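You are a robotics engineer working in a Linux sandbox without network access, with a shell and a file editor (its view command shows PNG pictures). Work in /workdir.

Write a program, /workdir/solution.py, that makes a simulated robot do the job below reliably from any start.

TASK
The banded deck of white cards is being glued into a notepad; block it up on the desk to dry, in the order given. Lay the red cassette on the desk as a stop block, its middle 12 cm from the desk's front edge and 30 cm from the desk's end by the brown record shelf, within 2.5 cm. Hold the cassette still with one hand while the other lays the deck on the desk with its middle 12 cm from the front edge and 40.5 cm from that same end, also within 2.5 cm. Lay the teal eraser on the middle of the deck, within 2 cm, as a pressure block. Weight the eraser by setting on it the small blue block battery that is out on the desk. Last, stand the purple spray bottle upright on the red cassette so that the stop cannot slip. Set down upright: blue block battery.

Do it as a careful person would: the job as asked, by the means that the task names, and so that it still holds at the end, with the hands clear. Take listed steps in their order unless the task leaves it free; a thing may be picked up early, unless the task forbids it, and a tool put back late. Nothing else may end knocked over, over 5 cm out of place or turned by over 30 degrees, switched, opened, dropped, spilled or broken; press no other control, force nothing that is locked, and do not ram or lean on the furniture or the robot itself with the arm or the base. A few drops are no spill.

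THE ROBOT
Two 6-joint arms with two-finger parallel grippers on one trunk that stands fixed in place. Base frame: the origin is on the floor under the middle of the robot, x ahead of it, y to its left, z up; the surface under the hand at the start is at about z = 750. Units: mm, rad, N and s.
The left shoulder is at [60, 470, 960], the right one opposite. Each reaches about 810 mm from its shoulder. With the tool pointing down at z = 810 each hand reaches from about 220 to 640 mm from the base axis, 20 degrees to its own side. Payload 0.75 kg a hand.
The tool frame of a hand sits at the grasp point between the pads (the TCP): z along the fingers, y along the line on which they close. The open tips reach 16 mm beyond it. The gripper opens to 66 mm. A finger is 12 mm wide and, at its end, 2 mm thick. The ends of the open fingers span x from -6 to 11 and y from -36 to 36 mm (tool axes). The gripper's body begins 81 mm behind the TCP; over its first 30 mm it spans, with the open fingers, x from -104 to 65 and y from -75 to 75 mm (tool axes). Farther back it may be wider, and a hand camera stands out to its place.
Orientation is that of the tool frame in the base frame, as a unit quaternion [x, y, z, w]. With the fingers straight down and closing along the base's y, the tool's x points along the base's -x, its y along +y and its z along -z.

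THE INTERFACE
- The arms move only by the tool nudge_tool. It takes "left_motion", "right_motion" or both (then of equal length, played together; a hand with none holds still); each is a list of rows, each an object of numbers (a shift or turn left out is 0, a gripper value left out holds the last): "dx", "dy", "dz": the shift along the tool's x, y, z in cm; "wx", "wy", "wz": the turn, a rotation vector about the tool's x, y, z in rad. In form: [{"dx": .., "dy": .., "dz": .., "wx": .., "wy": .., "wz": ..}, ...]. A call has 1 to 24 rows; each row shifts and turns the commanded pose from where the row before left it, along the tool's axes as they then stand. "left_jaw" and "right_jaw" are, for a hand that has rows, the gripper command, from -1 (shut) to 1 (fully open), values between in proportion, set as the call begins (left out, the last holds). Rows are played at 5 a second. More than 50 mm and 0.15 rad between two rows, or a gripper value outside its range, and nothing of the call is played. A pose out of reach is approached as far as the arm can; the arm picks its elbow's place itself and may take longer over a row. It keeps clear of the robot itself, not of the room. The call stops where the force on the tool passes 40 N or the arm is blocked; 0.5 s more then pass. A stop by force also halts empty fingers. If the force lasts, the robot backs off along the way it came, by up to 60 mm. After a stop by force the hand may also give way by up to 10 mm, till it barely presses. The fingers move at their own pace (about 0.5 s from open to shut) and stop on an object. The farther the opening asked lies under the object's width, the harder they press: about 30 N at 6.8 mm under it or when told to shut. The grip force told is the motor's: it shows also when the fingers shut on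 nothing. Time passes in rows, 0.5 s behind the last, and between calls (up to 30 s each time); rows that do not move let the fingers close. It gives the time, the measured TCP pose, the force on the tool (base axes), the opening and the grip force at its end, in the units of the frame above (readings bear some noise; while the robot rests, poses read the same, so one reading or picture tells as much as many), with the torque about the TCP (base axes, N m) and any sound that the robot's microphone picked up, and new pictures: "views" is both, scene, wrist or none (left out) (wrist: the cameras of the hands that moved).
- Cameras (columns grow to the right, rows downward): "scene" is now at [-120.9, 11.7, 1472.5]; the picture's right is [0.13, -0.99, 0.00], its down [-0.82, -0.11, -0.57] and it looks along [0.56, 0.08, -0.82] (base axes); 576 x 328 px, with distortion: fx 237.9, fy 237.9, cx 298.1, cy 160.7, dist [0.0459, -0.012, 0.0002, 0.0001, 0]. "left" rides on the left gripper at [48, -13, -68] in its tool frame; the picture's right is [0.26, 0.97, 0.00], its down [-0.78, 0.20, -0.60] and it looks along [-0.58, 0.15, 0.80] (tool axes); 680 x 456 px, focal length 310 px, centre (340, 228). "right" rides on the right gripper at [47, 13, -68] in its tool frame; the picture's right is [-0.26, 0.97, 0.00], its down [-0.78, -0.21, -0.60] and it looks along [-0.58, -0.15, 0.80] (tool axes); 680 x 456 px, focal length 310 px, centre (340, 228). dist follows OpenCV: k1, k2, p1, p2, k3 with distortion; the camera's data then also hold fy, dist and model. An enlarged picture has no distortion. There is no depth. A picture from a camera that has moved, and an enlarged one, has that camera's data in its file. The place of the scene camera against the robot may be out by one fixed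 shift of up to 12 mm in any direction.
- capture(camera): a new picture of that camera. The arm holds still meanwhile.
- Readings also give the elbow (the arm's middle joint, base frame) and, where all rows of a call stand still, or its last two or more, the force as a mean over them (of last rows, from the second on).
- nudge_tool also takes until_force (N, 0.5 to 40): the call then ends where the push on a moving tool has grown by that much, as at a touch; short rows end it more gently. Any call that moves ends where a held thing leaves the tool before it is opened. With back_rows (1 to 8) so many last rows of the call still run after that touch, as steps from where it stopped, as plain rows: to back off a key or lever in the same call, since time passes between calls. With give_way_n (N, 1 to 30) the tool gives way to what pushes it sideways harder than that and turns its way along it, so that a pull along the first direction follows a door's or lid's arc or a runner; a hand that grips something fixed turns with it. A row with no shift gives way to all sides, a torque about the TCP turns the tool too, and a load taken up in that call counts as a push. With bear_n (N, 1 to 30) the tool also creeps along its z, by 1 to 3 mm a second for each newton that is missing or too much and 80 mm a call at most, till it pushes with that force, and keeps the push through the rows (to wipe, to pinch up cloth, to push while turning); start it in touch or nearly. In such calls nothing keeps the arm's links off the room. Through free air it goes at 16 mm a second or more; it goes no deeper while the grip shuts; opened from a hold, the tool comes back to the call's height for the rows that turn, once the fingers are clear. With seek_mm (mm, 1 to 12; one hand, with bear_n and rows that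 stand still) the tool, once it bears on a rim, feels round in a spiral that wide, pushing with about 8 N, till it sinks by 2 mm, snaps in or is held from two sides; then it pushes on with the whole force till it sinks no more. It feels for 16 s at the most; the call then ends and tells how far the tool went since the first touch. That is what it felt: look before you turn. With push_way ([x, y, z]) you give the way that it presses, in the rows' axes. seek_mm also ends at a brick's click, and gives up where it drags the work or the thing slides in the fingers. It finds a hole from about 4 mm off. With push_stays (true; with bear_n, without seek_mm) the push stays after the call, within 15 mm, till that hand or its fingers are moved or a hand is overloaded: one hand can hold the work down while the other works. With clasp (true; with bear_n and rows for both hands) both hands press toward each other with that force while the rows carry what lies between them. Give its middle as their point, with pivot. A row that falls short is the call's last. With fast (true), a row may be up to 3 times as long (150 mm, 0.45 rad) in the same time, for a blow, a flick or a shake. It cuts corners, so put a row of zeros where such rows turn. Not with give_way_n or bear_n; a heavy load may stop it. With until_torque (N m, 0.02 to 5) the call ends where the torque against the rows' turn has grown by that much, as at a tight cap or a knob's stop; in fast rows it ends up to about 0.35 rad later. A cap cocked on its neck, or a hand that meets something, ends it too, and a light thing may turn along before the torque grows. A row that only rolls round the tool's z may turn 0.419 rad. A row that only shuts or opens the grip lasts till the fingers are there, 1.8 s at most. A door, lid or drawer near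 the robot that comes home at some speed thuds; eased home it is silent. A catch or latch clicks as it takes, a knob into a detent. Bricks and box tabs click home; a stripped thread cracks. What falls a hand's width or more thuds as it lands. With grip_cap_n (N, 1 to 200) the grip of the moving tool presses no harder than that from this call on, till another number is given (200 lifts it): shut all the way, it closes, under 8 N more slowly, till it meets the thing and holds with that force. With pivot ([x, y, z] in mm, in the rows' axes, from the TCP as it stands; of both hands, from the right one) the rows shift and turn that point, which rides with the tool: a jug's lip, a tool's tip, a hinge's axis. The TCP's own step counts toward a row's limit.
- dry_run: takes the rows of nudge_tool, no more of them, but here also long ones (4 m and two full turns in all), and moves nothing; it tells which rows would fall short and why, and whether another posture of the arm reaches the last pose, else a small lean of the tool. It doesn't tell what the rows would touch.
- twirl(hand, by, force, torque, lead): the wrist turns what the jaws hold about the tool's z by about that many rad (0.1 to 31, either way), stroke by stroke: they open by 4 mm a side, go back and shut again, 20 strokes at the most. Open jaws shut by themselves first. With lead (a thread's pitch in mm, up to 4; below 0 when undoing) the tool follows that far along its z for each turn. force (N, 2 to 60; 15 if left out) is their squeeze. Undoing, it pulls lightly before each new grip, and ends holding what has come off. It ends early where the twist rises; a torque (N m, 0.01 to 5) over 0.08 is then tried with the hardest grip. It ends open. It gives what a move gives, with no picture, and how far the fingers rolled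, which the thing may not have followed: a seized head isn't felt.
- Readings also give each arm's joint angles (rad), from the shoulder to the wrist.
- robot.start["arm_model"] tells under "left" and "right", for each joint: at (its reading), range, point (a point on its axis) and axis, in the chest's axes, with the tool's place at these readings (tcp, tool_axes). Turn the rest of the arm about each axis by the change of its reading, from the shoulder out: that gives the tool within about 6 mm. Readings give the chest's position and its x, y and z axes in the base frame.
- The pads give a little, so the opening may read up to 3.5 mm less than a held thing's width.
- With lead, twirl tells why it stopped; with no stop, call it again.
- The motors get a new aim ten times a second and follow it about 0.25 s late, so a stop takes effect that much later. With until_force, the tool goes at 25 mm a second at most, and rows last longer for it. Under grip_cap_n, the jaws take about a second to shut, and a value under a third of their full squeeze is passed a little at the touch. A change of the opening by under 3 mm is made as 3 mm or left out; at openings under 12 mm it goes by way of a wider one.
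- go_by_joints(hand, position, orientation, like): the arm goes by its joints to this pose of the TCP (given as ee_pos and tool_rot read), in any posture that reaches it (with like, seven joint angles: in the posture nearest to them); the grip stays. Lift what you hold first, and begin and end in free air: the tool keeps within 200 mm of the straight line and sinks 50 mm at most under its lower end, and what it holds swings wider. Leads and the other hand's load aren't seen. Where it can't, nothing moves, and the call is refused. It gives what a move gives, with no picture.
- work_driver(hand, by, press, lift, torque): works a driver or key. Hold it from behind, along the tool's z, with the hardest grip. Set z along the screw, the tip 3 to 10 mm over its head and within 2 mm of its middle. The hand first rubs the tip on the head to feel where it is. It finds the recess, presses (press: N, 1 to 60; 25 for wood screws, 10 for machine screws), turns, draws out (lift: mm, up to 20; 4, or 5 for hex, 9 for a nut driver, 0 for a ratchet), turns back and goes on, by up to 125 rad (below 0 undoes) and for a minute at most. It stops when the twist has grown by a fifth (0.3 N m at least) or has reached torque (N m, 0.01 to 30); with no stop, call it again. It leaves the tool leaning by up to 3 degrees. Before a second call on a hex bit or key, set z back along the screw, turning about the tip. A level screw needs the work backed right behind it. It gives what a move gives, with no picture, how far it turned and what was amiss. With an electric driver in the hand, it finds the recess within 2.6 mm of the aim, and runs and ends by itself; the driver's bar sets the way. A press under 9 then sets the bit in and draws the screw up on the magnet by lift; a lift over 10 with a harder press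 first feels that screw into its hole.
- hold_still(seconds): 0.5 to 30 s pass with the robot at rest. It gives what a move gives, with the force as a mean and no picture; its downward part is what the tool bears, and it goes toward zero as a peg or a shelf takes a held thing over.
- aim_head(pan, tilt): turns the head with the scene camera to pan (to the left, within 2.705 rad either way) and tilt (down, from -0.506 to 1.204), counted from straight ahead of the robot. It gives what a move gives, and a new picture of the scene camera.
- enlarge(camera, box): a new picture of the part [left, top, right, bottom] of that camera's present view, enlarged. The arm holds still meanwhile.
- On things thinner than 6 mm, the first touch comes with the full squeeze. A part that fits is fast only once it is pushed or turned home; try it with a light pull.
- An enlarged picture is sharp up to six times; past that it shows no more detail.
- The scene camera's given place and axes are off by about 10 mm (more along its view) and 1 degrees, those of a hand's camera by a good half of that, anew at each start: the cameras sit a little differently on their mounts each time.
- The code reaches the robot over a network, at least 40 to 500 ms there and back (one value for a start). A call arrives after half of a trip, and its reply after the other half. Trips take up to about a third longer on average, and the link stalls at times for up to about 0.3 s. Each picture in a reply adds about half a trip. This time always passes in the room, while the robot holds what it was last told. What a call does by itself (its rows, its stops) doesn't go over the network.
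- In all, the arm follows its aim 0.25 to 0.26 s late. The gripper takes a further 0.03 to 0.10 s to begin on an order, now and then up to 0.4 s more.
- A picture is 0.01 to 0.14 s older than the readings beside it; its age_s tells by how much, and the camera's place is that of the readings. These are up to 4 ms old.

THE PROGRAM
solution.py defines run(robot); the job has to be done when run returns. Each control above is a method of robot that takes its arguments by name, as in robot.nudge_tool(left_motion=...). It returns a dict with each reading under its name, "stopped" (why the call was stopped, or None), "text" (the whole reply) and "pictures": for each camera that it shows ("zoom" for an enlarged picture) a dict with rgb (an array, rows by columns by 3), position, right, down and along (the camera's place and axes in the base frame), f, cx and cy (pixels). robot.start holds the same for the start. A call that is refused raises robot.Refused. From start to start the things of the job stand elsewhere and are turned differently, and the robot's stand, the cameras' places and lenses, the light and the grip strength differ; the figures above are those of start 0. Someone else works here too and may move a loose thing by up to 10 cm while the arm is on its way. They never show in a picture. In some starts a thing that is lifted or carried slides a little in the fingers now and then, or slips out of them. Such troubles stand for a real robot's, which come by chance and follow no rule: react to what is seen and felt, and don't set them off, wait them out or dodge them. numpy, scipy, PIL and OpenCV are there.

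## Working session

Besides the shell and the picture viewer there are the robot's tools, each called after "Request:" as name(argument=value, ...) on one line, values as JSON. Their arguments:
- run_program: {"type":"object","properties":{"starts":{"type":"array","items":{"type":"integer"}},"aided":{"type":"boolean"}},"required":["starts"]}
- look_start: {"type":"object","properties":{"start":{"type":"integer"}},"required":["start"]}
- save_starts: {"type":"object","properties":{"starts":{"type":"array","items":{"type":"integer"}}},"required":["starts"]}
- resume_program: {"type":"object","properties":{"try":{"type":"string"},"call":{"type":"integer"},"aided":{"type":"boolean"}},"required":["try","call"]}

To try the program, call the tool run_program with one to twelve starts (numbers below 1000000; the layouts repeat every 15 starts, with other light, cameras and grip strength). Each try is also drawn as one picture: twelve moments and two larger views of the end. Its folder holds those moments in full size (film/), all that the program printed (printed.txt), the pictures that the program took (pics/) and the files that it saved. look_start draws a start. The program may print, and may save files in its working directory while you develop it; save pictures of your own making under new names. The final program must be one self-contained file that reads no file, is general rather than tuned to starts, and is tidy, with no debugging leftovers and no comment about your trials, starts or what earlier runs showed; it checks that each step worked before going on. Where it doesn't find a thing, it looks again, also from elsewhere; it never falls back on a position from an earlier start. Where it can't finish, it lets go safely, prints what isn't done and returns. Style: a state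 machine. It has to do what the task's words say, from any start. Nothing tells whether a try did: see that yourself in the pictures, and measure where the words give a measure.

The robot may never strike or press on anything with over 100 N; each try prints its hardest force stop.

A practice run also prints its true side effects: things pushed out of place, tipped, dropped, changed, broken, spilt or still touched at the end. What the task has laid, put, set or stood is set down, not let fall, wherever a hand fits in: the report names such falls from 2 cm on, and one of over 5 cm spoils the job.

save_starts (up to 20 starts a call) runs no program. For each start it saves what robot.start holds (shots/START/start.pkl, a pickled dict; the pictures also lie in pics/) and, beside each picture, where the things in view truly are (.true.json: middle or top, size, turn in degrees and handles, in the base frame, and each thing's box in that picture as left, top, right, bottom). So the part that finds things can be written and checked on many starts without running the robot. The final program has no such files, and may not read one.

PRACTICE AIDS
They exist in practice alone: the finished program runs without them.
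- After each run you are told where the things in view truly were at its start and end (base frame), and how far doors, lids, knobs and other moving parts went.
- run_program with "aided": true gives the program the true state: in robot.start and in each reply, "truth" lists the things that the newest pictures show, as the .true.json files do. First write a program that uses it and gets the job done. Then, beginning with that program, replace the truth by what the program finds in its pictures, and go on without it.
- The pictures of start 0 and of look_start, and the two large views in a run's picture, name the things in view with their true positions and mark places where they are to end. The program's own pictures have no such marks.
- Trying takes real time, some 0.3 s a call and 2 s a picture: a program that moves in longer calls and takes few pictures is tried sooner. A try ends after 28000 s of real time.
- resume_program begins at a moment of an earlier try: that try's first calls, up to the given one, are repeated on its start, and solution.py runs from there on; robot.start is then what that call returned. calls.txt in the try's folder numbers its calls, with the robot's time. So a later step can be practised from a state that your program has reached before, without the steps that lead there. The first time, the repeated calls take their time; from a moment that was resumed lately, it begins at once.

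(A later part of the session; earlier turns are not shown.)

View /workdir/view/w.png

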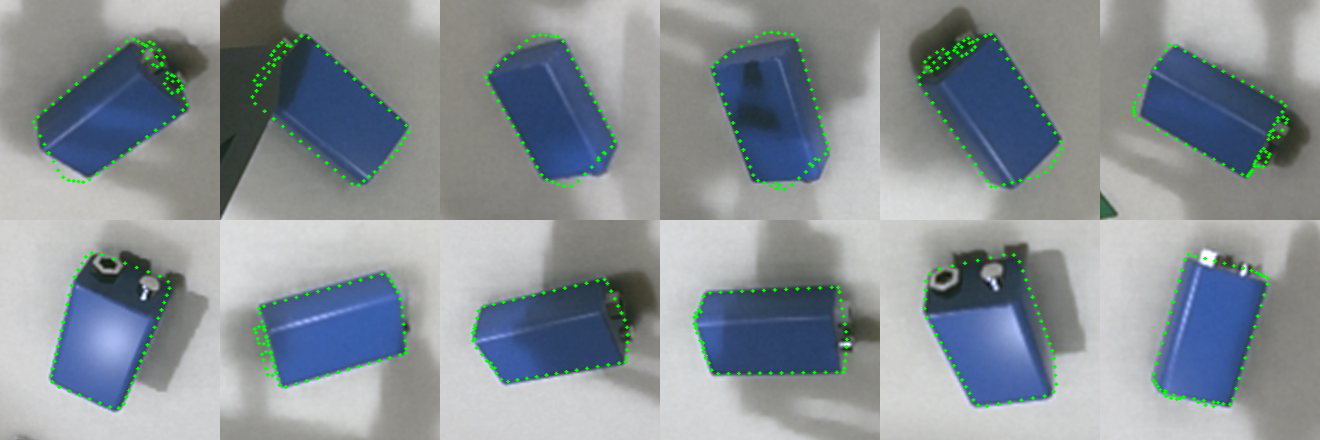

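```bash
cd /workdir && wc -l src/*.py && cat src/00_head.py src/10_geometry.py src/20_view.py
```

```text
   23 src/00_head.py
  213 src/10_geometry.py
  224 src/20_view.py
  291 src/30_things.py
  204 src/40_arm.py
  215 src/50_desk.py
  320 src/60_handler.py
  252 src/70_job.py
 1742 total
"""Blocks up a glued deck of cards on the desk: stop block, deck, pressure block and weights.

Units are mm, rad and N. Poses are 4 x 4 matrices in the robot's base frame.
"""
import copy
import itertools
import math
from dataclasses import dataclass, replace
from enum import Enum, auto
from functools import cached_property

import cv2
import numpy as np
from scipy.ndimage import maximum_filter
from scipy.optimize import least_squares
from scipy.spatial import ConvexHull
from scipy.spatial.transform import Rotation


class Setback(Exception):
    """A step did not work out; the job looks at the desk again and retries."""


# ---------------------------------------------------------------- geometry

X, Y, Z = 0, 1, 2


def turn(axis, angle):
    """Pose (or stack of poses) that turns about a coordinate axis."""
    angle = np.asarray(angle, float)
    pose = np.tile(np.eye(4), angle.shape + (1, 1))
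    a, b = (axis + 1) % 3, (axis + 2) % 3
    pose[..., a, a] = pose[..., b, b] = np.cos(angle)
    pose[..., b, a] = np.sin(angle)
    pose[..., a, b] = -np.sin(angle)
    return pose


def shift(x=0.0, y=0.0, z=0.0):
    """Pose (or stack of poses) that only shifts."""
    offset = np.stack(np.broadcast_arrays(x, y, z), -1)
    pose = np.tile(np.eye(4), offset.shape[:-1] + (1, 1))
    pose[..., :3, 3] = offset
    return pose


def twist(step):
    """Pose from a shift and a rotation vector, six numbers in all."""
    pose = shift(*step[:3])
    pose[:3, :3] = Rotation.from_rotvec(step[3:]).as_matrix()
    return pose


def between(start, end):
    """The six numbers that lead from one pose to another, along the first one's axes."""
    step = np.linalg.solve(start, end)
    return np.r_[step[:3, 3], Rotation.from_matrix(step[:3, :3]).as_rotvec()]


def sweep(start, end, spin=0.0, count=20):
    """Poses along the straight line between two poses; spin is a part of the turn, taken about the vertical."""
    share = np.linspace(0, 1, count)
    rest = between(start, turn(Z, -spin) @ end)[3:]
    poses = turn(Z, spin * share) @ start
    poses[:, :3, :3] = poses[:, :3, :3] @ Rotation.from_rotvec(share[:, None] * rest).as_matrix()
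    poses[:, :3, 3] = np.linspace(start[:3, 3], end[:3, 3], count)
    return poses


def apply(pose, points):
    """Points carried by a pose (or by each of a stack of poses)."""
    return np.asarray(points, float) @ np.swapaxes(pose[..., :3, :3], -1, -2) + pose[..., None, :3, 3]


def yaw_of(pose):
    return math.atan2(pose[1, 0], pose[0, 0])


def upright(pose):
    """The level pose with the same origin and heading."""
    return shift(*pose[:3, 3]) @ turn(Z, yaw_of(pose))


def is_lying(pose):
    return pose[Z, Z] < 0.7


def pointing(yaw, lean, roll=0.0):
    """Orientation of a tool that points down, leaning about its closing line and then across it."""
    return turn(Z, yaw) @ turn(X, roll) @ turn(Y, math.pi - np.asarray(lean))


def unit(vectors):
    return vectors / np.maximum(np.linalg.norm(vectors, axis=-1, keepdims=True), 1e-9)


def block(xs, ys, zs):
    """Corner points of a block."""
    return np.array(list(itertools.product(xs, ys, zs)), float)


@dataclass
class Solid:
    """A block with rounded edges, to keep clear of."""
    pose: np.ndarray
    half: np.ndarray
    radius: float = 0.0

    @classmethod
    def spanning(cls, xs, ys, zs, frame=np.eye(4)):
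        bounds = np.array([xs, ys, zs], float)
        return cls(frame @ shift(*bounds.mean(1)), np.ptp(bounds, axis=1) / 2)

    def corners(self):
        return apply(self.pose, block(*zip(-self.half - 0.8 * self.radius, self.half + 0.8 * self.radius)))

    def top(self):
        return self.corners()[:, Z].max()

    def distance(self, points):
        outside = np.abs((points - self.pose[:3, 3]) @ self.pose[:3, :3]) - self.half
        beyond = np.maximum(outside, 0)
        return np.sqrt(np.einsum("...i,...i", beyond, beyond)) + np.minimum(outside.max(-1), 0) - self.radius


def clearance(centres, radii, solids, enough=80.0):
    """Least distance from a set of balls (or from each of a stack of sets) to the solids."""
    least = np.full(centres.shape[:-2], enough)
    low, high = centres.reshape(-1, 3).min(0), centres.reshape(-1, 3).max(0)
    for solid in solids:
        corners, reach = solid.corners(), enough + np.max(radii)
        if (corners.max(0) + reach > low).all() and (corners.min(0) - reach < high).all():
            least = np.minimum(least, (solid.distance(centres) - radii).min(-1))
    return least


def crowding(room, margin):
    """A cost that grows as the room falls below the margin."""
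    return np.maximum(1 - room / margin, 0) ** 2


# ---------------------------------------------------------------- arm kinematics

DESK_HEIGHT = 750.0
HANDS = ("left", "right")
UPPER_ARM = (60.0, 0.0, 300.0)
FOREARM = 300.0
WRIST_TO_TOOL = 199.7
OPENING = 66.0
TIP = np.array([3.3, 0.0, 15.5])  # middle of the line on which the fingertips meet, tool frame


class Linkage:
    """One arm's links, and how its true joint angles and camera differ from the readings."""

    # joint offsets, sag of shoulder and elbow, camera shift, camera turn
    ERROR_SPREAD = np.r_[np.radians([2, 1.5, 2, 5, 3, 3, 0.6, 0.6]), 8, 8, 12, np.radians([0.7] * 3)]

    def __init__(self, hand, start):
        self.side = 1 if hand == "left" else -1
        self.shoulder = np.add(start["arm_model"][hand]["point"][1], start["chest position"])
        tool = self.frames(joints_in(start, hand))[2]
        self.drawn_mount = np.linalg.solve(tool, camera_pose_in(start["pictures"][hand]))
        self.error = np.zeros(len(self.ERROR_SPREAD))

    def frames(self, q):
        """Poses of elbow, wrist and tool at these joint angles."""
        q = np.moveaxis(np.asarray(q, float), -1, 0)
        elbow = shift(*self.shoulder) @ turn(Z, -self.side * q[0]) @ turn(Y, q[1]) @ shift(*UPPER_ARM)
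        wrist = elbow @ turn(Y, q[2]) @ shift(z=FOREARM)
        tool = wrist @ turn(Z, -self.side * q[3]) @ turn(Y, q[4]) @ turn(Z, -self.side * q[5])
        return elbow, wrist, tool @ shift(z=WRIST_TO_TOOL)

    def solve(self, tool):
        """Joint angles for a tool pose, elbow up; NaN where it is out of reach."""
        wrist = tool[..., :3, 3] - WRIST_TO_TOOL * tool[..., :3, Z] - self.shoulder
        x, y, z = np.moveaxis(wrist, -1, 0)
        upper, crank = np.linalg.norm(UPPER_ARM), math.atan2(UPPER_ARM[0], UPPER_ARM[2])
        with np.errstate(invalid="ignore"):
            bend = np.arccos((x * x + y * y + z * z - upper ** 2 - FOREARM ** 2) / (2 * upper * FOREARM))
            azimuth = np.arctan2(y, x)
            lift = np.arctan2(np.hypot(x, y), z) - crank
            lift -= np.arctan2(FOREARM * np.sin(bend), upper + FOREARM * np.cos(bend))
            rest = turn(Y, -lift - bend - crank) @ turn(Z, -azimuth) @ tool
            return np.stack([-self.side * azimuth, lift, bend + crank,
                             -self.side * np.arctan2(rest[..., 1, 2], rest[..., 0, 2]),
                             np.arccos(np.clip(rest[..., 2, 2], -1, 1)),
                             -self.side * np.arctan2(rest[..., 2, 1], -rest[..., 2, 0])], -1)

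    def deviation(self, q):
        """True joint angles less the motors' ones."""
        forearm = np.sin(q[..., 1] + q[..., 2])
        deviation = np.zeros_like(q) + self.error[:6]
        deviation[..., 1] += self.error[6] * (np.sin(q[..., 1] + 0.2) + forearm) * 0.6
        deviation[..., 2] += self.error[7] * forearm
        return deviation

    def true_tool(self, q):
        return self.frames(q + self.deviation(q))[2]

    def motor_angles(self, tool):
        q = self.solve(tool)
        return q - self.deviation(q - self.deviation(q))

    def mount(self):
        """The camera's pose in the tool frame."""
        return self.drawn_mount @ twist(self.error[8:])

    def camera(self, q):
        return self.true_tool(q) @ self.mount()


class Head:
    """How the scene camera's true pose differs from the one that comes with its pictures."""

    ERROR_SPREAD = np.r_[10, 10, 14, np.radians([1.2] * 3)]

    def __init__(self):
        self.error = np.zeros(len(self.ERROR_SPREAD))

    def camera(self, given):
        return given @ twist(self.error)


def joints_in(reply, hand):
    return np.delete(np.array(reply[hand + "_joint angles"], float), 2)


def camera_pose_in(picture):
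    pose = shift(*picture["position"])
    axes = np.column_stack([picture[axis] for axis in ("right", "down", "along")])
    pose[:3, :3] = Rotation.from_matrix(axes).as_matrix()
    return pose


# ---------------------------------------------------------------- pictures

# Colour cues: weights on the white-balanced channels, and the least step that counts as an edge.
CUES = {
    "light": ((1 / 3, 1 / 3, 1 / 3), 0.025),
    "label": ((0.0, 1.0, 0.0), 0.25),
    "tan": ((0.5, 0.5, -1.0), 0.03),
    "red": ((1.0, -1.0, 0.0), 0.06),
    "teal": ((-1.0, 0.7, 0.3), 0.06),
    "blue": ((-0.2, -0.8, 1.0), 0.04),
    "metal": ((0.3, 0.1, -1.0), 0.08),
    "purple": ((0.2, -1.0, 0.8), 0.05),
    "orange": ((1.0, 0.0, -1.0), 0.1),
}

# Colours under white light: direction in RGB, how far it may stray, and the least brightness.
COLOURS = {
    "white": ((0.575, 0.577, 0.580), 0.035, 0.4),
    "tan": ((0.615, 0.590, 0.523), 0.024, 0.4),
    "red": ((0.817, 0.433, 0.382), 0.10, 0.08),
    "teal": ((0.309, 0.646, 0.698), 0.10, 0.1),
    "blue": ((0.398, 0.525, 0.752), 0.09, 0.1),
    "purple": ((0.518, 0.414, 0.749), 0.085, 0.08),
    "orange": ((0.793, 0.552, 0.257), 0.09, 0.15),
}

# Outline of a finger in the tool frame: x, y outward from its pad, z.
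FINGER_END = np.array([[8.2, 0, 14.7], [-1.5, 0, 14.7], [8.2, 2.4, 14.7], [-1.5, 2.4, 14.7]])
FINGER_SLOPE = np.array([[0.206, 0.096, -1], [-0.351, 0.096, -1], [0.206, 0.426, -1], [-0.351, 0.426, -1]])
FINGER_ROOT = np.array([[24, 7, -58], [-27, 7, -58], [24, 30, -58], [-27, 30, -58]])
PAD_INSET = 0.3


def finger_points(points, side, gap):
    """Points of the finger on one side (1 or -1) of the tool, at this opening."""
    return (points + [0, gap / 2 - PAD_INSET, 0]) * [1, side, 1]


class View:
    """A picture with the camera that took it."""

    def __init__(self, picture, mounting, reading, gap=None):
        self.rgb = picture["rgb"]
        self.focal = picture["f"]
        self.centre = np.array([picture["cx"], picture["cy"]]) - 0.5
        self.mounting, self.reading, self.gap = mounting, reading, gap
        self.update()
        pixels = self.rgb[::4, ::4].reshape(-1, 3).astype(float)
        level = pixels.sum(1)
        white = np.median(pixels[(level >= np.percentile(level, 75)) & (level <= np.percentile(level, 95))], 0)
        self.balanced = (self.rgb / white).astype(np.float32)
        self.smooth = cv2.blur(self.balanced, (3, 3))

    def update(self):
        """Takes up the present calibration."""
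        self.pose = self.mounting.camera(self.reading)
        self.position = self.pose[:3, 3]
        self.hidden = np.zeros(self.rgb.shape[:2], np.uint8)
        if self.gap is not None:
            tool, knuckle = self.mounting.true_tool(self.reading), FINGER_END + 45 * FINGER_SLOPE
            self.hidden = self.without(apply(tool, finger_points(piece, side, self.gap)) for side in (1, -1)
                                       for piece in (np.r_[FINGER_END, knuckle], np.r_[knuckle, FINGER_ROOT])).hidden

    def without(self, bodies):
        """The same view with these convex bodies masked out."""
        view = copy.copy(self)
        view.hidden = self.hidden.copy()
        for body in bodies:
            if self.depth(body).max() > 10:
                outline = cv2.convexHull(self.project(body).round().astype(np.int32))
                cv2.fillConvexPoly(view.hidden, outline, 1)
                cv2.polylines(view.hidden, [outline], True, 1, 7)
        return view

    def depth(self, points):
        return (points - self.position) @ self.pose[:3, Z]

    def project(self, points):
        local = (points - self.position) @ self.pose[:3, :3]
        return local[..., :2] / np.maximum(local[..., 2:], 5.0) * self.focal + self.centre

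    def bearings(self, pixels):
        """Unit rays through pixels, in the camera's axes."""
        return unit(np.c_[(np.atleast_2d(pixels) - self.centre) / self.focal, np.ones(len(np.atleast_2d(pixels)))])

    def on_plane(self, pixels, height):
        """Where the rays through pixels meet a level plane."""
        rays = self.bearings(pixels) @ self.pose[:3, :3].T
        return self.position + rays * ((height - self.position[Z]) / np.minimum(rays[:, Z:], -0.02))

    def shows(self, pixels):
        """Which pixels lie in the picture and are not masked out."""
        rows, columns = self.hidden.shape
        u, v = np.moveaxis(np.round(pixels).astype(int), -1, 0)
        inside = (u > 1) & (v > 1) & (u < columns - 2) & (v < rows - 2)
        return inside & (self.hidden[np.clip(v, 0, rows - 1), np.clip(u, 0, columns - 1)] == 0)


def colour_share(views, colour, places):
    """For a 2-D array of places, the share of the views that show this colour there."""
    direction, tolerance, least = COLOURS[colour]
    votes, voters = 0.1, 0.25
    for view in views:
        pixels = view.project(places)
        rgb, seen = sample(view.smooth, pixels), view.shows(pixels)
        likeness = np.clip(2 - np.linalg.norm(unit(rgb) - direction, axis=-1) / tolerance, 0, 1)
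        votes, voters = votes + likeness * (rgb.mean(-1) > least) * seen, voters + seen
    return (votes / voters).astype(np.float32)


def sample(image, pixels):
    """Interpolated values of an image at a 2-D array of pixel positions."""
    return cv2.remap(image, pixels.astype(np.float32), None, cv2.INTER_LINEAR, borderMode=cv2.BORDER_REPLICATE)


# ---------------------------------------------------------------- calibration


def fingertip_edges(views):
    """Measures the open fingers' outline in a hand's pictures.

    Returns the edges of the finger model (tool frame) and a pixel seen on each.
    """
    view, linkage = views[0], views[0].mounting
    shade = np.minimum(np.sort([v.balanced.mean(2) for v in views], 0)[-2:].mean(0), 0.8)
    edges, signs = [], []
    for side in (-1, 1):
        end, back = (finger_points(FINGER_END + length * FINGER_SLOPE, side, OPENING) for length in (0, 22))
        for a, b in ((back[2], end[2]), (end[0], end[1]), (end[1], back[1])):
            edges += [(a + t * (b - a), a + (t + 0.01) * (b - a)) for t in np.linspace(0.2, 0.8, 7)]
            signs += [-side] * 7
    edges = np.array(edges)
    offsets = block(np.arange(-16, 17), np.arange(-16, 17), np.arange(-28, 29, 2))
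    local = apply(np.linalg.inv(linkage.drawn_mount), edges) - offsets[:, None, None]
    pixels = local[..., :2] / local[..., 2:] * view.focal + view.centre
    normals = unit(pixels[:, :, 1] - pixels[:, :, 0]) @ [[0, -1], [1, 0]] * np.array(signs)[:, None]
    soft = cv2.GaussianBlur(shade, (0, 0), 2.0)
    best = (sample(soft, pixels[:, :, 0] + 3 * normals) - sample(soft, pixels[:, :, 0] - 3 * normals)).sum(1).argmax()
    expected, normals = pixels[best], normals[best]
    steps = np.arange(-6, 6.01, 0.25)
    slope = np.diff(sample(shade, expected[:, :1] + steps[:, None] * normals[:, None]), axis=1).clip(0) ** 4
    found = slope @ (steps[1:] + steps[:-1]) / 2 / (slope.sum(1) + 1e-12)
    return edges, expected[:, 0] + found[:, None] * normals


def matched_rays(views):
    """Finds the same spots in pairs of pictures. Returns the pictures' indices and the two bearings."""
    sift = cv2.SIFT_create(contrastThreshold=0.012, enable_precise_upscale=True)
    features = []
    for view in views:
        free = cv2.erode(1 - view.hidden, np.ones((11, 11)))
        spots, looks = sift.detectAndCompute(cv2.cvtColor(view.rgb, cv2.COLOR_RGB2GRAY), free)
        looks = np.ones((0, 128)) if looks is None else np.sqrt(looks / looks.sum(1, keepdims=True))
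        features.append((view.bearings(np.reshape([spot.pt for spot in spots], (-1, 2))), looks))
    indices, bearings = [], []
    for a, b in itertools.combinations(range(len(views)), 2):
        likeness = features[a][1] @ features[b][1].T
        if min(likeness.shape) < 8 or np.linalg.norm(views[a].position - views[b].position) < 25:
            continue
        best = likeness.argmax(1)
        second, first = np.sqrt(np.maximum(1 - np.partition(likeness, -2, 1)[:, -2:], 0)).T
        good = np.nonzero((likeness.argmax(0)[best] == np.arange(len(best))) & (first < 0.78 * second))[0]
        indices += [(a, b)] * len(good)
        bearings += zip(features[a][0][good], features[b][0][best[good]])
    return np.reshape(indices, (-1, 2)), np.reshape(bearings, (-1, 2, 3))


def calibrate(views):
    """Finds the errors of arms and cameras: rays to the same spot must meet, and the fingers lie where seen.

    Returns the number of matches that agree, for each mounting.
    """
    mountings = list(dict.fromkeys(view.mounting for view in views))
    spread = np.concatenate([m.ERROR_SPREAD for m in mountings])
    splits = np.cumsum([len(m.ERROR_SPREAD) for m in mountings])[:-1]
    hands = [[v for v in views if v.mounting is m] for m in mountings if isinstance(m, Linkage)]
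    fingers = [(own[0], *fingertip_edges(own)) for own in hands]

    def adopt(x):
        for mounting, error in zip(mountings, np.split(x * spread, splits)):
            mounting.error = error

    def finger_misfit():
        misfit = []
        for view, edges, pixels in fingers:
            local = apply(np.linalg.inv(view.mounting.mount()), edges)
            misfit.append((unit(np.cross(local[:, 0], local[:, 1])) * view.bearings(pixels)).sum(1) * view.focal)
        return np.concatenate(misfit)

    def meet(indices, bearings):
        """By how many pixels the rays miss each other, and where they meet."""
        poses = np.array([view.mounting.camera(view.reading) for view in views])[indices]
        a, b = np.einsum("nkij,nkj->kni", poses[..., :3, :3], bearings)
        base = poses[:, 1, :3, 3] - poses[:, 0, :3, 3]
        across, normal_a, normal_b = np.cross(a, b), np.cross(base, a), np.cross(base, b)
        miss = (base * across).sum(1) / np.sqrt((normal_a ** 2 + normal_b ** 2).sum(1) + 1e-9)
        distance = (normal_b * across).sum(1) / ((across ** 2).sum(1) + 1e-9)
        return miss * views[-1].focal, poses[:, 0, :3, 3] + a * distance[:, None]

    def soften(misfit, scale):
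        return np.sign(misfit) * np.sqrt(np.log1p((misfit / scale) ** 2))

    def solve(misfit, x):
        def residuals(x):
            adopt(x)
            return np.r_[misfit(), soften(finger_misfit(), 2.0) * 3, x]
        x = least_squares(residuals, x, max_nfev=15).x
        adopt(x)
        for view in views:
            view.update()
        return x

    x = solve(finger_misfit, np.zeros(len(spread)))
    indices, bearings = matched_rays(views)
    pairs = indices @ [len(views), 1]
    for scale in (12.0, 4.0, 1.5, 0.7):
        miss, spots = meet(indices, bearings)
        keep = (np.abs(miss) < 3 * scale) & (np.abs(spots[:, Z] - DESK_HEIGHT - 40) < 70 + 12 * scale)
        weight = np.minimum(1.0, 15 / np.bincount(pairs[keep], minlength=len(views) ** 2)[pairs[keep]]) ** 0.5
        x = solve(lambda: weight * soften(meet(indices[keep], bearings[keep])[0], scale), x)
    agreeing = indices[np.abs(meet(indices, bearings)[0]) < 1.0].ravel()
    return {m: sum(views[i].mounting is m for i in agreeing) for m in mountings}
```

```bash
cd /workdir && cat src/30_things.py
```

```text
# ---------------------------------------------------------------- the things of the job


def plate(xs, ys, z):
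    return block(xs, ys, (z - 0.1, z))


def rings(*sections, count=24):
    """Points on level ellipses, each given by its two half axes and its height."""
    angles = np.arange(count) * 2 * math.pi / count
    return np.array([(a * math.cos(t), b * math.sin(t), z) for a, b, z in sections for t in angles])


def prism(profile, half_width):
    return np.array([(x, y, z) for x, z in profile for y in (-half_width, half_width)], float)


class Outline:
    """Spots along the edges of convex parts, each with the colour cue that its part shows.

    cover: lowest and highest corner of a block that hides what lies behind it.
    """

    def __init__(self, spacing, parts, cover=None):
        self.cover, spots = cover, []
        for cue, corners in parts:
            hull = ConvexHull(corners)
            normals = hull.equations[:, :3]
            for (face, k), other in np.ndenumerate(hull.neighbors):
                a, b = corners[np.delete(hull.simplices[face], k)]
                length = np.linalg.norm(b - a)
                if other > face and length > 1 and normals[face] @ normals[other] < 0.9999:
                    count = math.ceil(length / spacing)
                    spots += [(a + (b - a) * (i + 0.5) / count, (b - a) / length, normals[face], normals[other],
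                               length / count, *CUES[cue]) for i in range(count)]
        self.points, self.tangents, *self.faces, self.lengths, self.cues, self.steps = map(np.array, zip(*spots))

    def contour(self, poses, view):
        """The spots on a part's contour, for a stack of poses.

        Returns for each the index of its pose and of its spot, its place and the way outward.
        """
        eye = apply(np.linalg.inv(poses), [view.position])[:, 0]
        first, second = (eye @ face.T > (self.points * face).sum(1) for face in self.faces)
        pose, spot = np.nonzero(first != second)
        sight = eye[pose] - self.points[spot]
        if self.cover is not None:
            crossings = np.sort((np.array(self.cover)[:, None] - self.points[spot]) / (sight + 1e-9), 0)
            free = np.maximum(crossings[0].max(1), 0) > crossings[1].min(1)
            pose, spot, sight = pose[free], spot[free], sight[free]
        outward = unit(np.cross(self.tangents[spot], sight))
        outward *= np.sign((outward * (self.faces[0] + self.faces[1])[spot]).sum(1, keepdims=True))
        places = np.einsum("nij,nj->ni", poses[pose, :3, :3], self.points[spot]) + poses[pose, :3, 3]
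        return pose, spot, places, np.einsum("nij,nj->ni", poses[pose, :3, :3], outward)

    def profiles(self, view, spot, places, outward, offsets):
        """Each spot's cue at offsets across the contour, in least steps, and whether the view shows it."""
        pixels = view.project(places[:, None] + offsets[..., None] * outward[:, None])
        colours = np.concatenate([sample(view.balanced, pixels[i:i + 30000]) for i in range(0, len(pixels), 30000)])
        steps = self.steps[spot] * np.clip(colours.max((1, 2)), 0.3, 1)  # in a shadow, all steps are smaller
        return np.einsum("nkc,nc->nk", colours, self.cues[spot]) / steps[:, None], view.shows(pixels)

    def support(self, poses, views, width):
        """For each pose: the share of its contour that the views bear out, and the share that they show."""
        borne, shown, whole = np.full((3, len(poses)), 1e-6) * [[0], [1], [2]]
        for view in views:
            pose, spot, places, outward = self.contour(poses, view)
            if not len(spot):
                continue
            offsets = np.maximum(width, 1.8 * view.depth(places) / view.focal)[:, None] * [-1, 1]
            values, seen = self.profiles(view, spot, places, outward, offsets)
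            lengths = self.lengths[spot] * seen.all(1)
            borne += np.bincount(pose, lengths * np.clip(values[:, 0] - values[:, 1], -0.5, 1), len(poses))
            shown += np.bincount(pose, lengths, len(poses))
            whole += np.bincount(pose, self.lengths[spot], len(poses)) / len(views)
        return borne / (shown + np.maximum(0.1 * whole, 15)), shown / whole

    def edges(self, pose, view, reach):
        """Looks across the contour for the true edges. Returns places, ways outward, offsets and their scatter."""
        _, spot, places, outward = self.contour(pose[None], view)
        pixel = np.maximum(view.depth(places), 20) / view.focal
        stride = np.maximum(reach / 14, 0.4 * pixel)
        values, seen = self.profiles(view, spot, places, outward, stride[:, None] * np.arange(-20, 21))
        drop = cv2.filter2D(values, -1, EDGE_KERNEL, borderType=cv2.BORDER_REPLICATE)
        clear = cv2.erode(seen.astype(np.uint8), np.ones((1, 7)))
        nearness = np.exp(-0.5 * (np.arange(-20, 21) / 12) ** 2)
        peaks = (drop >= np.roll(drop, 1, 1)) & (drop >= np.roll(drop, -1, 1))
        merit = np.sqrt(np.clip(drop, 0, 6)) * nearness * clear * peaks
        best, rows = 4 + merit[:, 4:-4].argmax(1), np.arange(len(spot))
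        before, peak, after = (drop[rows, best + k] for k in (-1, 0, 1))
        offsets = stride * (best - 20 + 0.5 * (before - after) / np.minimum(before - 2 * peak + after, -1e-6))
        good = (merit[rows, best] > 0) & (peak > 0.4)
        scatter = np.hypot(0.25, 0.6 * pixel) * np.sqrt(20 / self.lengths[spot] / np.clip(peak, 0.4, 1))
        return places[good], outward[good], offsets[good], scatter[good]

    def fit(self, pose, views, freedom):
        """Moves a pose onto the edges seen. freedom: how far it may shift along and turn about the base's axes."""
        anchor = shift(*pose[:3, 3])
        within, step = np.linalg.solve(anchor, pose), np.zeros(6)
        for reach in np.minimum((12, 8, 5, 3, 2, 2), 3 * freedom[:3].max()):
            found = [self.edges(pose, view, reach) for view in views]
            places, outward, offsets, scatter = (np.concatenate(column) for column in zip(*found))
            slopes = np.c_[outward, np.cross(places - pose[:3, 3], outward)]
            change = np.zeros(6)
            for _ in range(4):
                doubt = 1 + ((offsets - slopes @ change) / np.maximum(reach / 3, scatter / 2)) ** 2
                weighted = slopes.T / (scatter * doubt) ** 2
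                change = np.linalg.solve(weighted @ slopes + np.diag(freedom ** -2),
                                         weighted @ offsets - step / freedom ** 2)
            step += change
            pose = anchor @ twist(step) @ within
        return pose


EDGE_KERNEL = np.array([[0.05, 0.14, 0.26, 0.33, 0.22, 0, -0.22, -0.33, -0.26, -0.14, -0.05]])
RESTING = np.array([60, 60, 1.0, 0.002, 0.002, 1.0])
UNTOUCHED = np.array([1.5, 1.5, 1.0, 0.002, 0.002, 0.02])
TUMBLED = np.array([60, 60, 8.0, 0.2, 0.2, 1.0])
GRIPPED = np.array([0.7, 0.7, 10, 0.002, 0.002, 0.01])


def straight_in(depth):
    """Stops on the way to a grasp, seen from it, beginning where the fingertips are clear of the thing."""
    return shift(z=[-depth, 16 - depth, 0])


def tilting_in(side, width):
    """Stops on the way round a flat thing almost as wide as the opening: the finger on one side goes down
    beside it and nudges it along while the other swings down."""
    pivot, slack = TIP + [0, side * OPENING / 2, 0], (OPENING - width) / 2
    outward, angle, back = np.array([(0, 0, 30), (8 - slack, 0.23, 12), (8 - slack, 0.23, 0), (-6, 0.23, 0),
                                     (1.5 * slack - 12, 0, 0)]).T
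    return shift(y=side * outward) @ shift(*pivot) @ turn(X, side * angle) @ shift(*-pivot) @ shift(z=-back)


def tools_at(places, bite, yaws=(0, 180), leans=range(-50, 51, 10)):
    """Poses of a tool whose fingertips reach a bite beyond a place; angles in degrees."""
    return np.array([shift(*place) @ pointing(*np.radians([yaw, lean])) @ shift(*-TIP) @ shift(z=bite)
                     for place in places for yaw in yaws for lean in leans])


@dataclass(eq=False)
class Grip:
    """A way to take a thing."""
    tools: np.ndarray  # the poses that the tool may have in the thing's frame
    width: float  # what the fingers close on
    opening: float
    way_in: np.ndarray
    cost: float = 0.0


def wide_grips(tools, width, cost=0.0):
    return [Grip(tools, width, OPENING, tilting_in(side, width), cost) for side in (1, -1)]


@dataclass(eq=False)
class Thing:
    """A thing's looks and build, in its own frame: the origin under its middle, x along its length."""
    name: str
    size: tuple
    outline: Outline
    patches: list  # colours, and the places that have them
    grips: list
    blocks: tuple = ()  # its bulk, if that is not just its size
    stances: tuple = ()  # other ways in which it may come to lie
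    crown: Outline = None  # what tells its top from its bottom when it lies
    weight: float = 0.0  # where it is enough to pull the arm down

    YAWS = turn(Z, np.arange(36) * math.pi / 18)
    CELL = 3.0

    def solids(self, pose):
        length, width, height = self.size
        whole = [((-length / 2, length / 2), (-width / 2, width / 2), (0, height))]
        return [Solid.spanning(*bounds, pose) for bounds in self.blocks or whole]

    @cached_property
    def bulk(self):
        """Points all through the thing, 20 mm apart at most."""
        return np.concatenate([
            apply(solid.pose, block(*(np.linspace(-h, h, math.ceil(h / 10) + 1) for h in solid.half)))
            for solid in self.solids(np.eye(4))])

    def foot(self, pose):
        """The height of its lowest point."""
        return apply(pose, self.bulk)[..., Z].min(-1)

    def stance_of(self, pose):
        """The same attitude, with the middle over the origin and the foot at no height."""
        return shift(*-apply(pose, self.bulk)[:, :2].mean(0), -self.foot(pose)) @ pose

    def colour_fit(self, views, x, y, level, stance):
        """How well the patches match the views, for every yaw at every cell of a grid."""
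        layers, merit = {}, 1.0
        for colour, places in self.patches:
            share = 0
            for place in apply(stance, places):
                key = colour, round(place[Z])
                if key not in layers:
                    layers[key] = colour_share(views, colour, np.dstack([x, y, np.full(x.shape, level + key[1])]))
                cells = np.round(apply(self.YAWS, [place])[:, 0] / self.CELL).astype(int)
                share = share + np.array([np.roll(layers[key], (-b, -a), (0, 1)) for a, b, _ in cells]) / len(places)
            merit = merit * (0.1 + 0.9 * share)
        return merit

    def find(self, views, area, level, stance, any_yaw=True):
        """The poses at this level, within the area, that fit the views best, each with how well (up to 1)."""
        x, y = np.meshgrid(*(np.arange(low - 60, high + 60, self.CELL) for low, high in area))
        merit = self.colour_fit(views, x, y, level, stance)
        merit[:, :20] = merit[:, -20:] = merit[..., :20] = merit[..., -20:] = 0
        merit[self.YAWS[:, X, X] < -0.1] *= any_yaw
        merit = maximum_filter(merit, 3, mode="wrap") * 0.5 + merit * 0.5
        peaks = np.argwhere(merit == maximum_filter(merit, (3, 7, 7), mode="wrap"))
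        peaks = peaks[np.argsort(-merit[tuple(peaks.T)])[:24]]
        around = shift(*block((-4, 0, 4), (-4, 0, 4), (0,)).T)[:, None] @ turn(Z, [-0.09, 0, 0.09])
        trials = []
        for yaw, row, column in peaks:
            poses = shift(x[row, column], y[row, column], level) @ self.YAWS[yaw] @ around.reshape(-1, 4, 4) @ stance
            centre = apply(poses[0], [(0, 0, self.size[Z] / 2)])[0]
            best = sorted(views, key=lambda view: (not view.shows(view.project(centre)),
                                                   abs(view.depth(centre) / view.focal - 0.6)))[:6]
            support = self.outline.support(poses, best[:3], 3.0)[0] * merit[yaw, row, column] ** 0.5
            trials.append((support.max(), poses[support.argmax()], best))
        trials.sort(key=lambda trial: -trial[0])
        freedom = TUMBLED if is_lying(stance) and len(views) > 2 else RESTING
        fits = np.array([self.outline.fit(pose, best, freedom) for _, pose, best in trials[:6]])
        flat = fits @ np.linalg.inv(stance)
        cell = np.c_[np.arctan2(flat[:, 1, 0], flat[:, 0, 0]) * 18 / math.pi,
                     (flat[:, [Y, X], 3] - (y[0, 0], x[0, 0])) / self.CELL].round().astype(int) % merit.shape
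        quality = self.outline.support(fits, views, 1.5)[0] * merit[tuple(cell.T)] ** 0.25
        if self.crown and is_lying(stance):
            quality *= 0.8 + 0.5 * self.crown.support(fits, views, 1.5)[0]
        return list(zip(fits, quality))


CASSETTE = Thing(
    "cassette", (100, 64, 9.5),
    Outline(6, [("red", block((-49.4, 49.4), (-31.4, 31.4), (0.3, 9))),
                ("label", plate((-44.4, 44.4), (-7.1, 27.6), 9))]),
    [("red", block((-44, -22, 0, 22, 44), (-19, -28), (9,))),
     ("red", np.r_[block((-47, 47), (-5, 10, 25), (9,)), block((-25, 0, 25), (29.5,), (9,))]),
     ("white", np.r_[block((-40, 40), (-3, 22), (9,)), block((-20, 20), (24,), (9,))])],
    wide_grips(tools_at([(0, 0, 5.5)], 3), 64))
DECK = Thing(
    "deck", (100, 58, 11),
    Outline(6, [("light", plate((-49.8, 49.8), (-29, 29), 11)), ("tan", block((24.3, 35.8), (-29, 29), (2, 11)))]),
    [("tan", block((27, 33), (-25, -12, 0, 12, 25), (11,))),
     ("white", block((19, 41), (-24, -10, 10, 24), (11,))),
     ("white", block((-45, -15), (-23, 23), (11,)))],
    wide_grips(tools_at([(0, 0, 5.8)], 3), 58))
ERASER = Thing(
    "eraser", (62, 22, 12),
    Outline(4, [("teal", block((-29.7, 7.7), (-10.8, 10.8), (1.5, 11.7))),
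                ("light", plate((7.7, 29.8), (-10.4, 10.4), 11.4))]),
    [("teal", block((-27, -16, -6, 5), (-8, 8), (11,))), ("white", block((12, 26), (-7, 7), (11,)))],
    [Grip(tools_at([(0, 0, 6.2)], 3), 22, 54, straight_in(31)),
     Grip(tools_at([(x, 0, 6.2) for x in (-14, 0, 14)], 3), 22, 38, straight_in(31), cost=2.0),
     *wide_grips(tools_at([(0, 0, 6.2)], 3, yaws=(90, 270)), 61, cost=4.0)])
BATTERY_CASE = np.r_[block((-12.8, 12.8), (-6.5, 6.5), (0.5, 45)), block((-10.8, 10.8), (-8.4, 8.4), (0.5, 45))]
BATTERY_CORE = ((-11.5, -7.3, 1), (11.5, 7.3, 44.5))
TERMINALS = [("metal", rings((r, r, 45), (r, r, 48), count=8) + [x, 0, 0]) for x, r in ((-6.4, 2.9), (6.4, 4.2))]
BATTERY = Thing(
    "battery", (26, 18, 48),
    Outline(4, [("blue", BATTERY_CASE), *TERMINALS], cover=BATTERY_CORE),
    [("blue", block((-10, 10), (-5, 5), (4, 22, 42)))],
    [Grip(tools_at([(0, 0, 28)], 5, (0, 180), range(-140, 141, 10)), 17.5, 50, straight_in(48)),
     Grip(tools_at([(0, 0, 28)], 5, (90, 270), range(-140, 141, 10)), 26, 58, straight_in(48), cost=0.5),
     Grip(tools_at([(0, 0, 14)], 4, (90, 270), range(-140, 141, 10)), 26, 44, straight_in(40), cost=2.5),
     Grip(np.concatenate([shift(z=24) @ turn(X, side * math.pi / 2) @ tools_at([(0, 0, 0)], 4, (0, 180))
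                          for side in (1, -1)]), 47, OPENING, straight_in(35), cost=3.0)],
    stances=(shift(0, 24, 8.5) @ turn(X, math.pi / 2), shift(-24, 0, 13) @ turn(Y, math.pi / 2)),
    crown=Outline(2, TERMINALS, cover=BATTERY_CORE))
BOTTLE = Thing(
    "bottle", (80, 52, 222),
    Outline(7, [("purple", rings((39, 25, 0), (40, 26, 75), (37, 24.5, 88), (13.5, 13.5, 135))),
                ("orange", rings((16.5, 16.5, 159), (16.5, 16.5, 178))),
                ("orange", block((-58.5, -45.5), (-7.8, 7.8), (204, 219))),
                ("orange", prism([(-44, 153), (-39, 153), (-46.5, 172), (-40, 172)], 7.5)),
                ("orange", prism([(-46.5, 172), (-40, 172), (-41, 196), (-34, 196)], 7.5)),
                ("light", plate((-44.5, 26), (-11, 11), 222))],
            cover=((-44, -12, 194), (36, 12, 220))),
    [("purple", rings((34, 21, 5), (34, 21, 75), (16, 12, 115), count=6)),
     ("orange", np.r_[block((-55, -49), (-4, 4), (212,)), block((-42,), (-4, 4), (168,)),
                      block((-12, 12), (0,), (168,))])],
    [Grip(tools_at([(0, 0, 204)], 12), 24, 56, straight_in(52)),
     Grip(np.r_[tools_at([(0, 0, 145)], 10, range(90, 271, 30), (75, 90)),
                tools_at([(0, 0, 145)], 10, range(-90, 91, 30), (-75, -90))], 27, 47, straight_in(50), cost=2.0)],
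    blocks=(((-40, 40), (-26, 26), (0, 110)), ((-26, 26), (-19, 19), (110, 180)), ((-59, 42), (-13, 13), (150, 223))),
    stances=tuple(shift(0, side * 100, 26) @ turn(X, side * math.pi / 2) for side in (1, -1)),
    weight=4.0)
THINGS = (CASSETTE, DECK, ERASER, BATTERY, BOTTLE)
```

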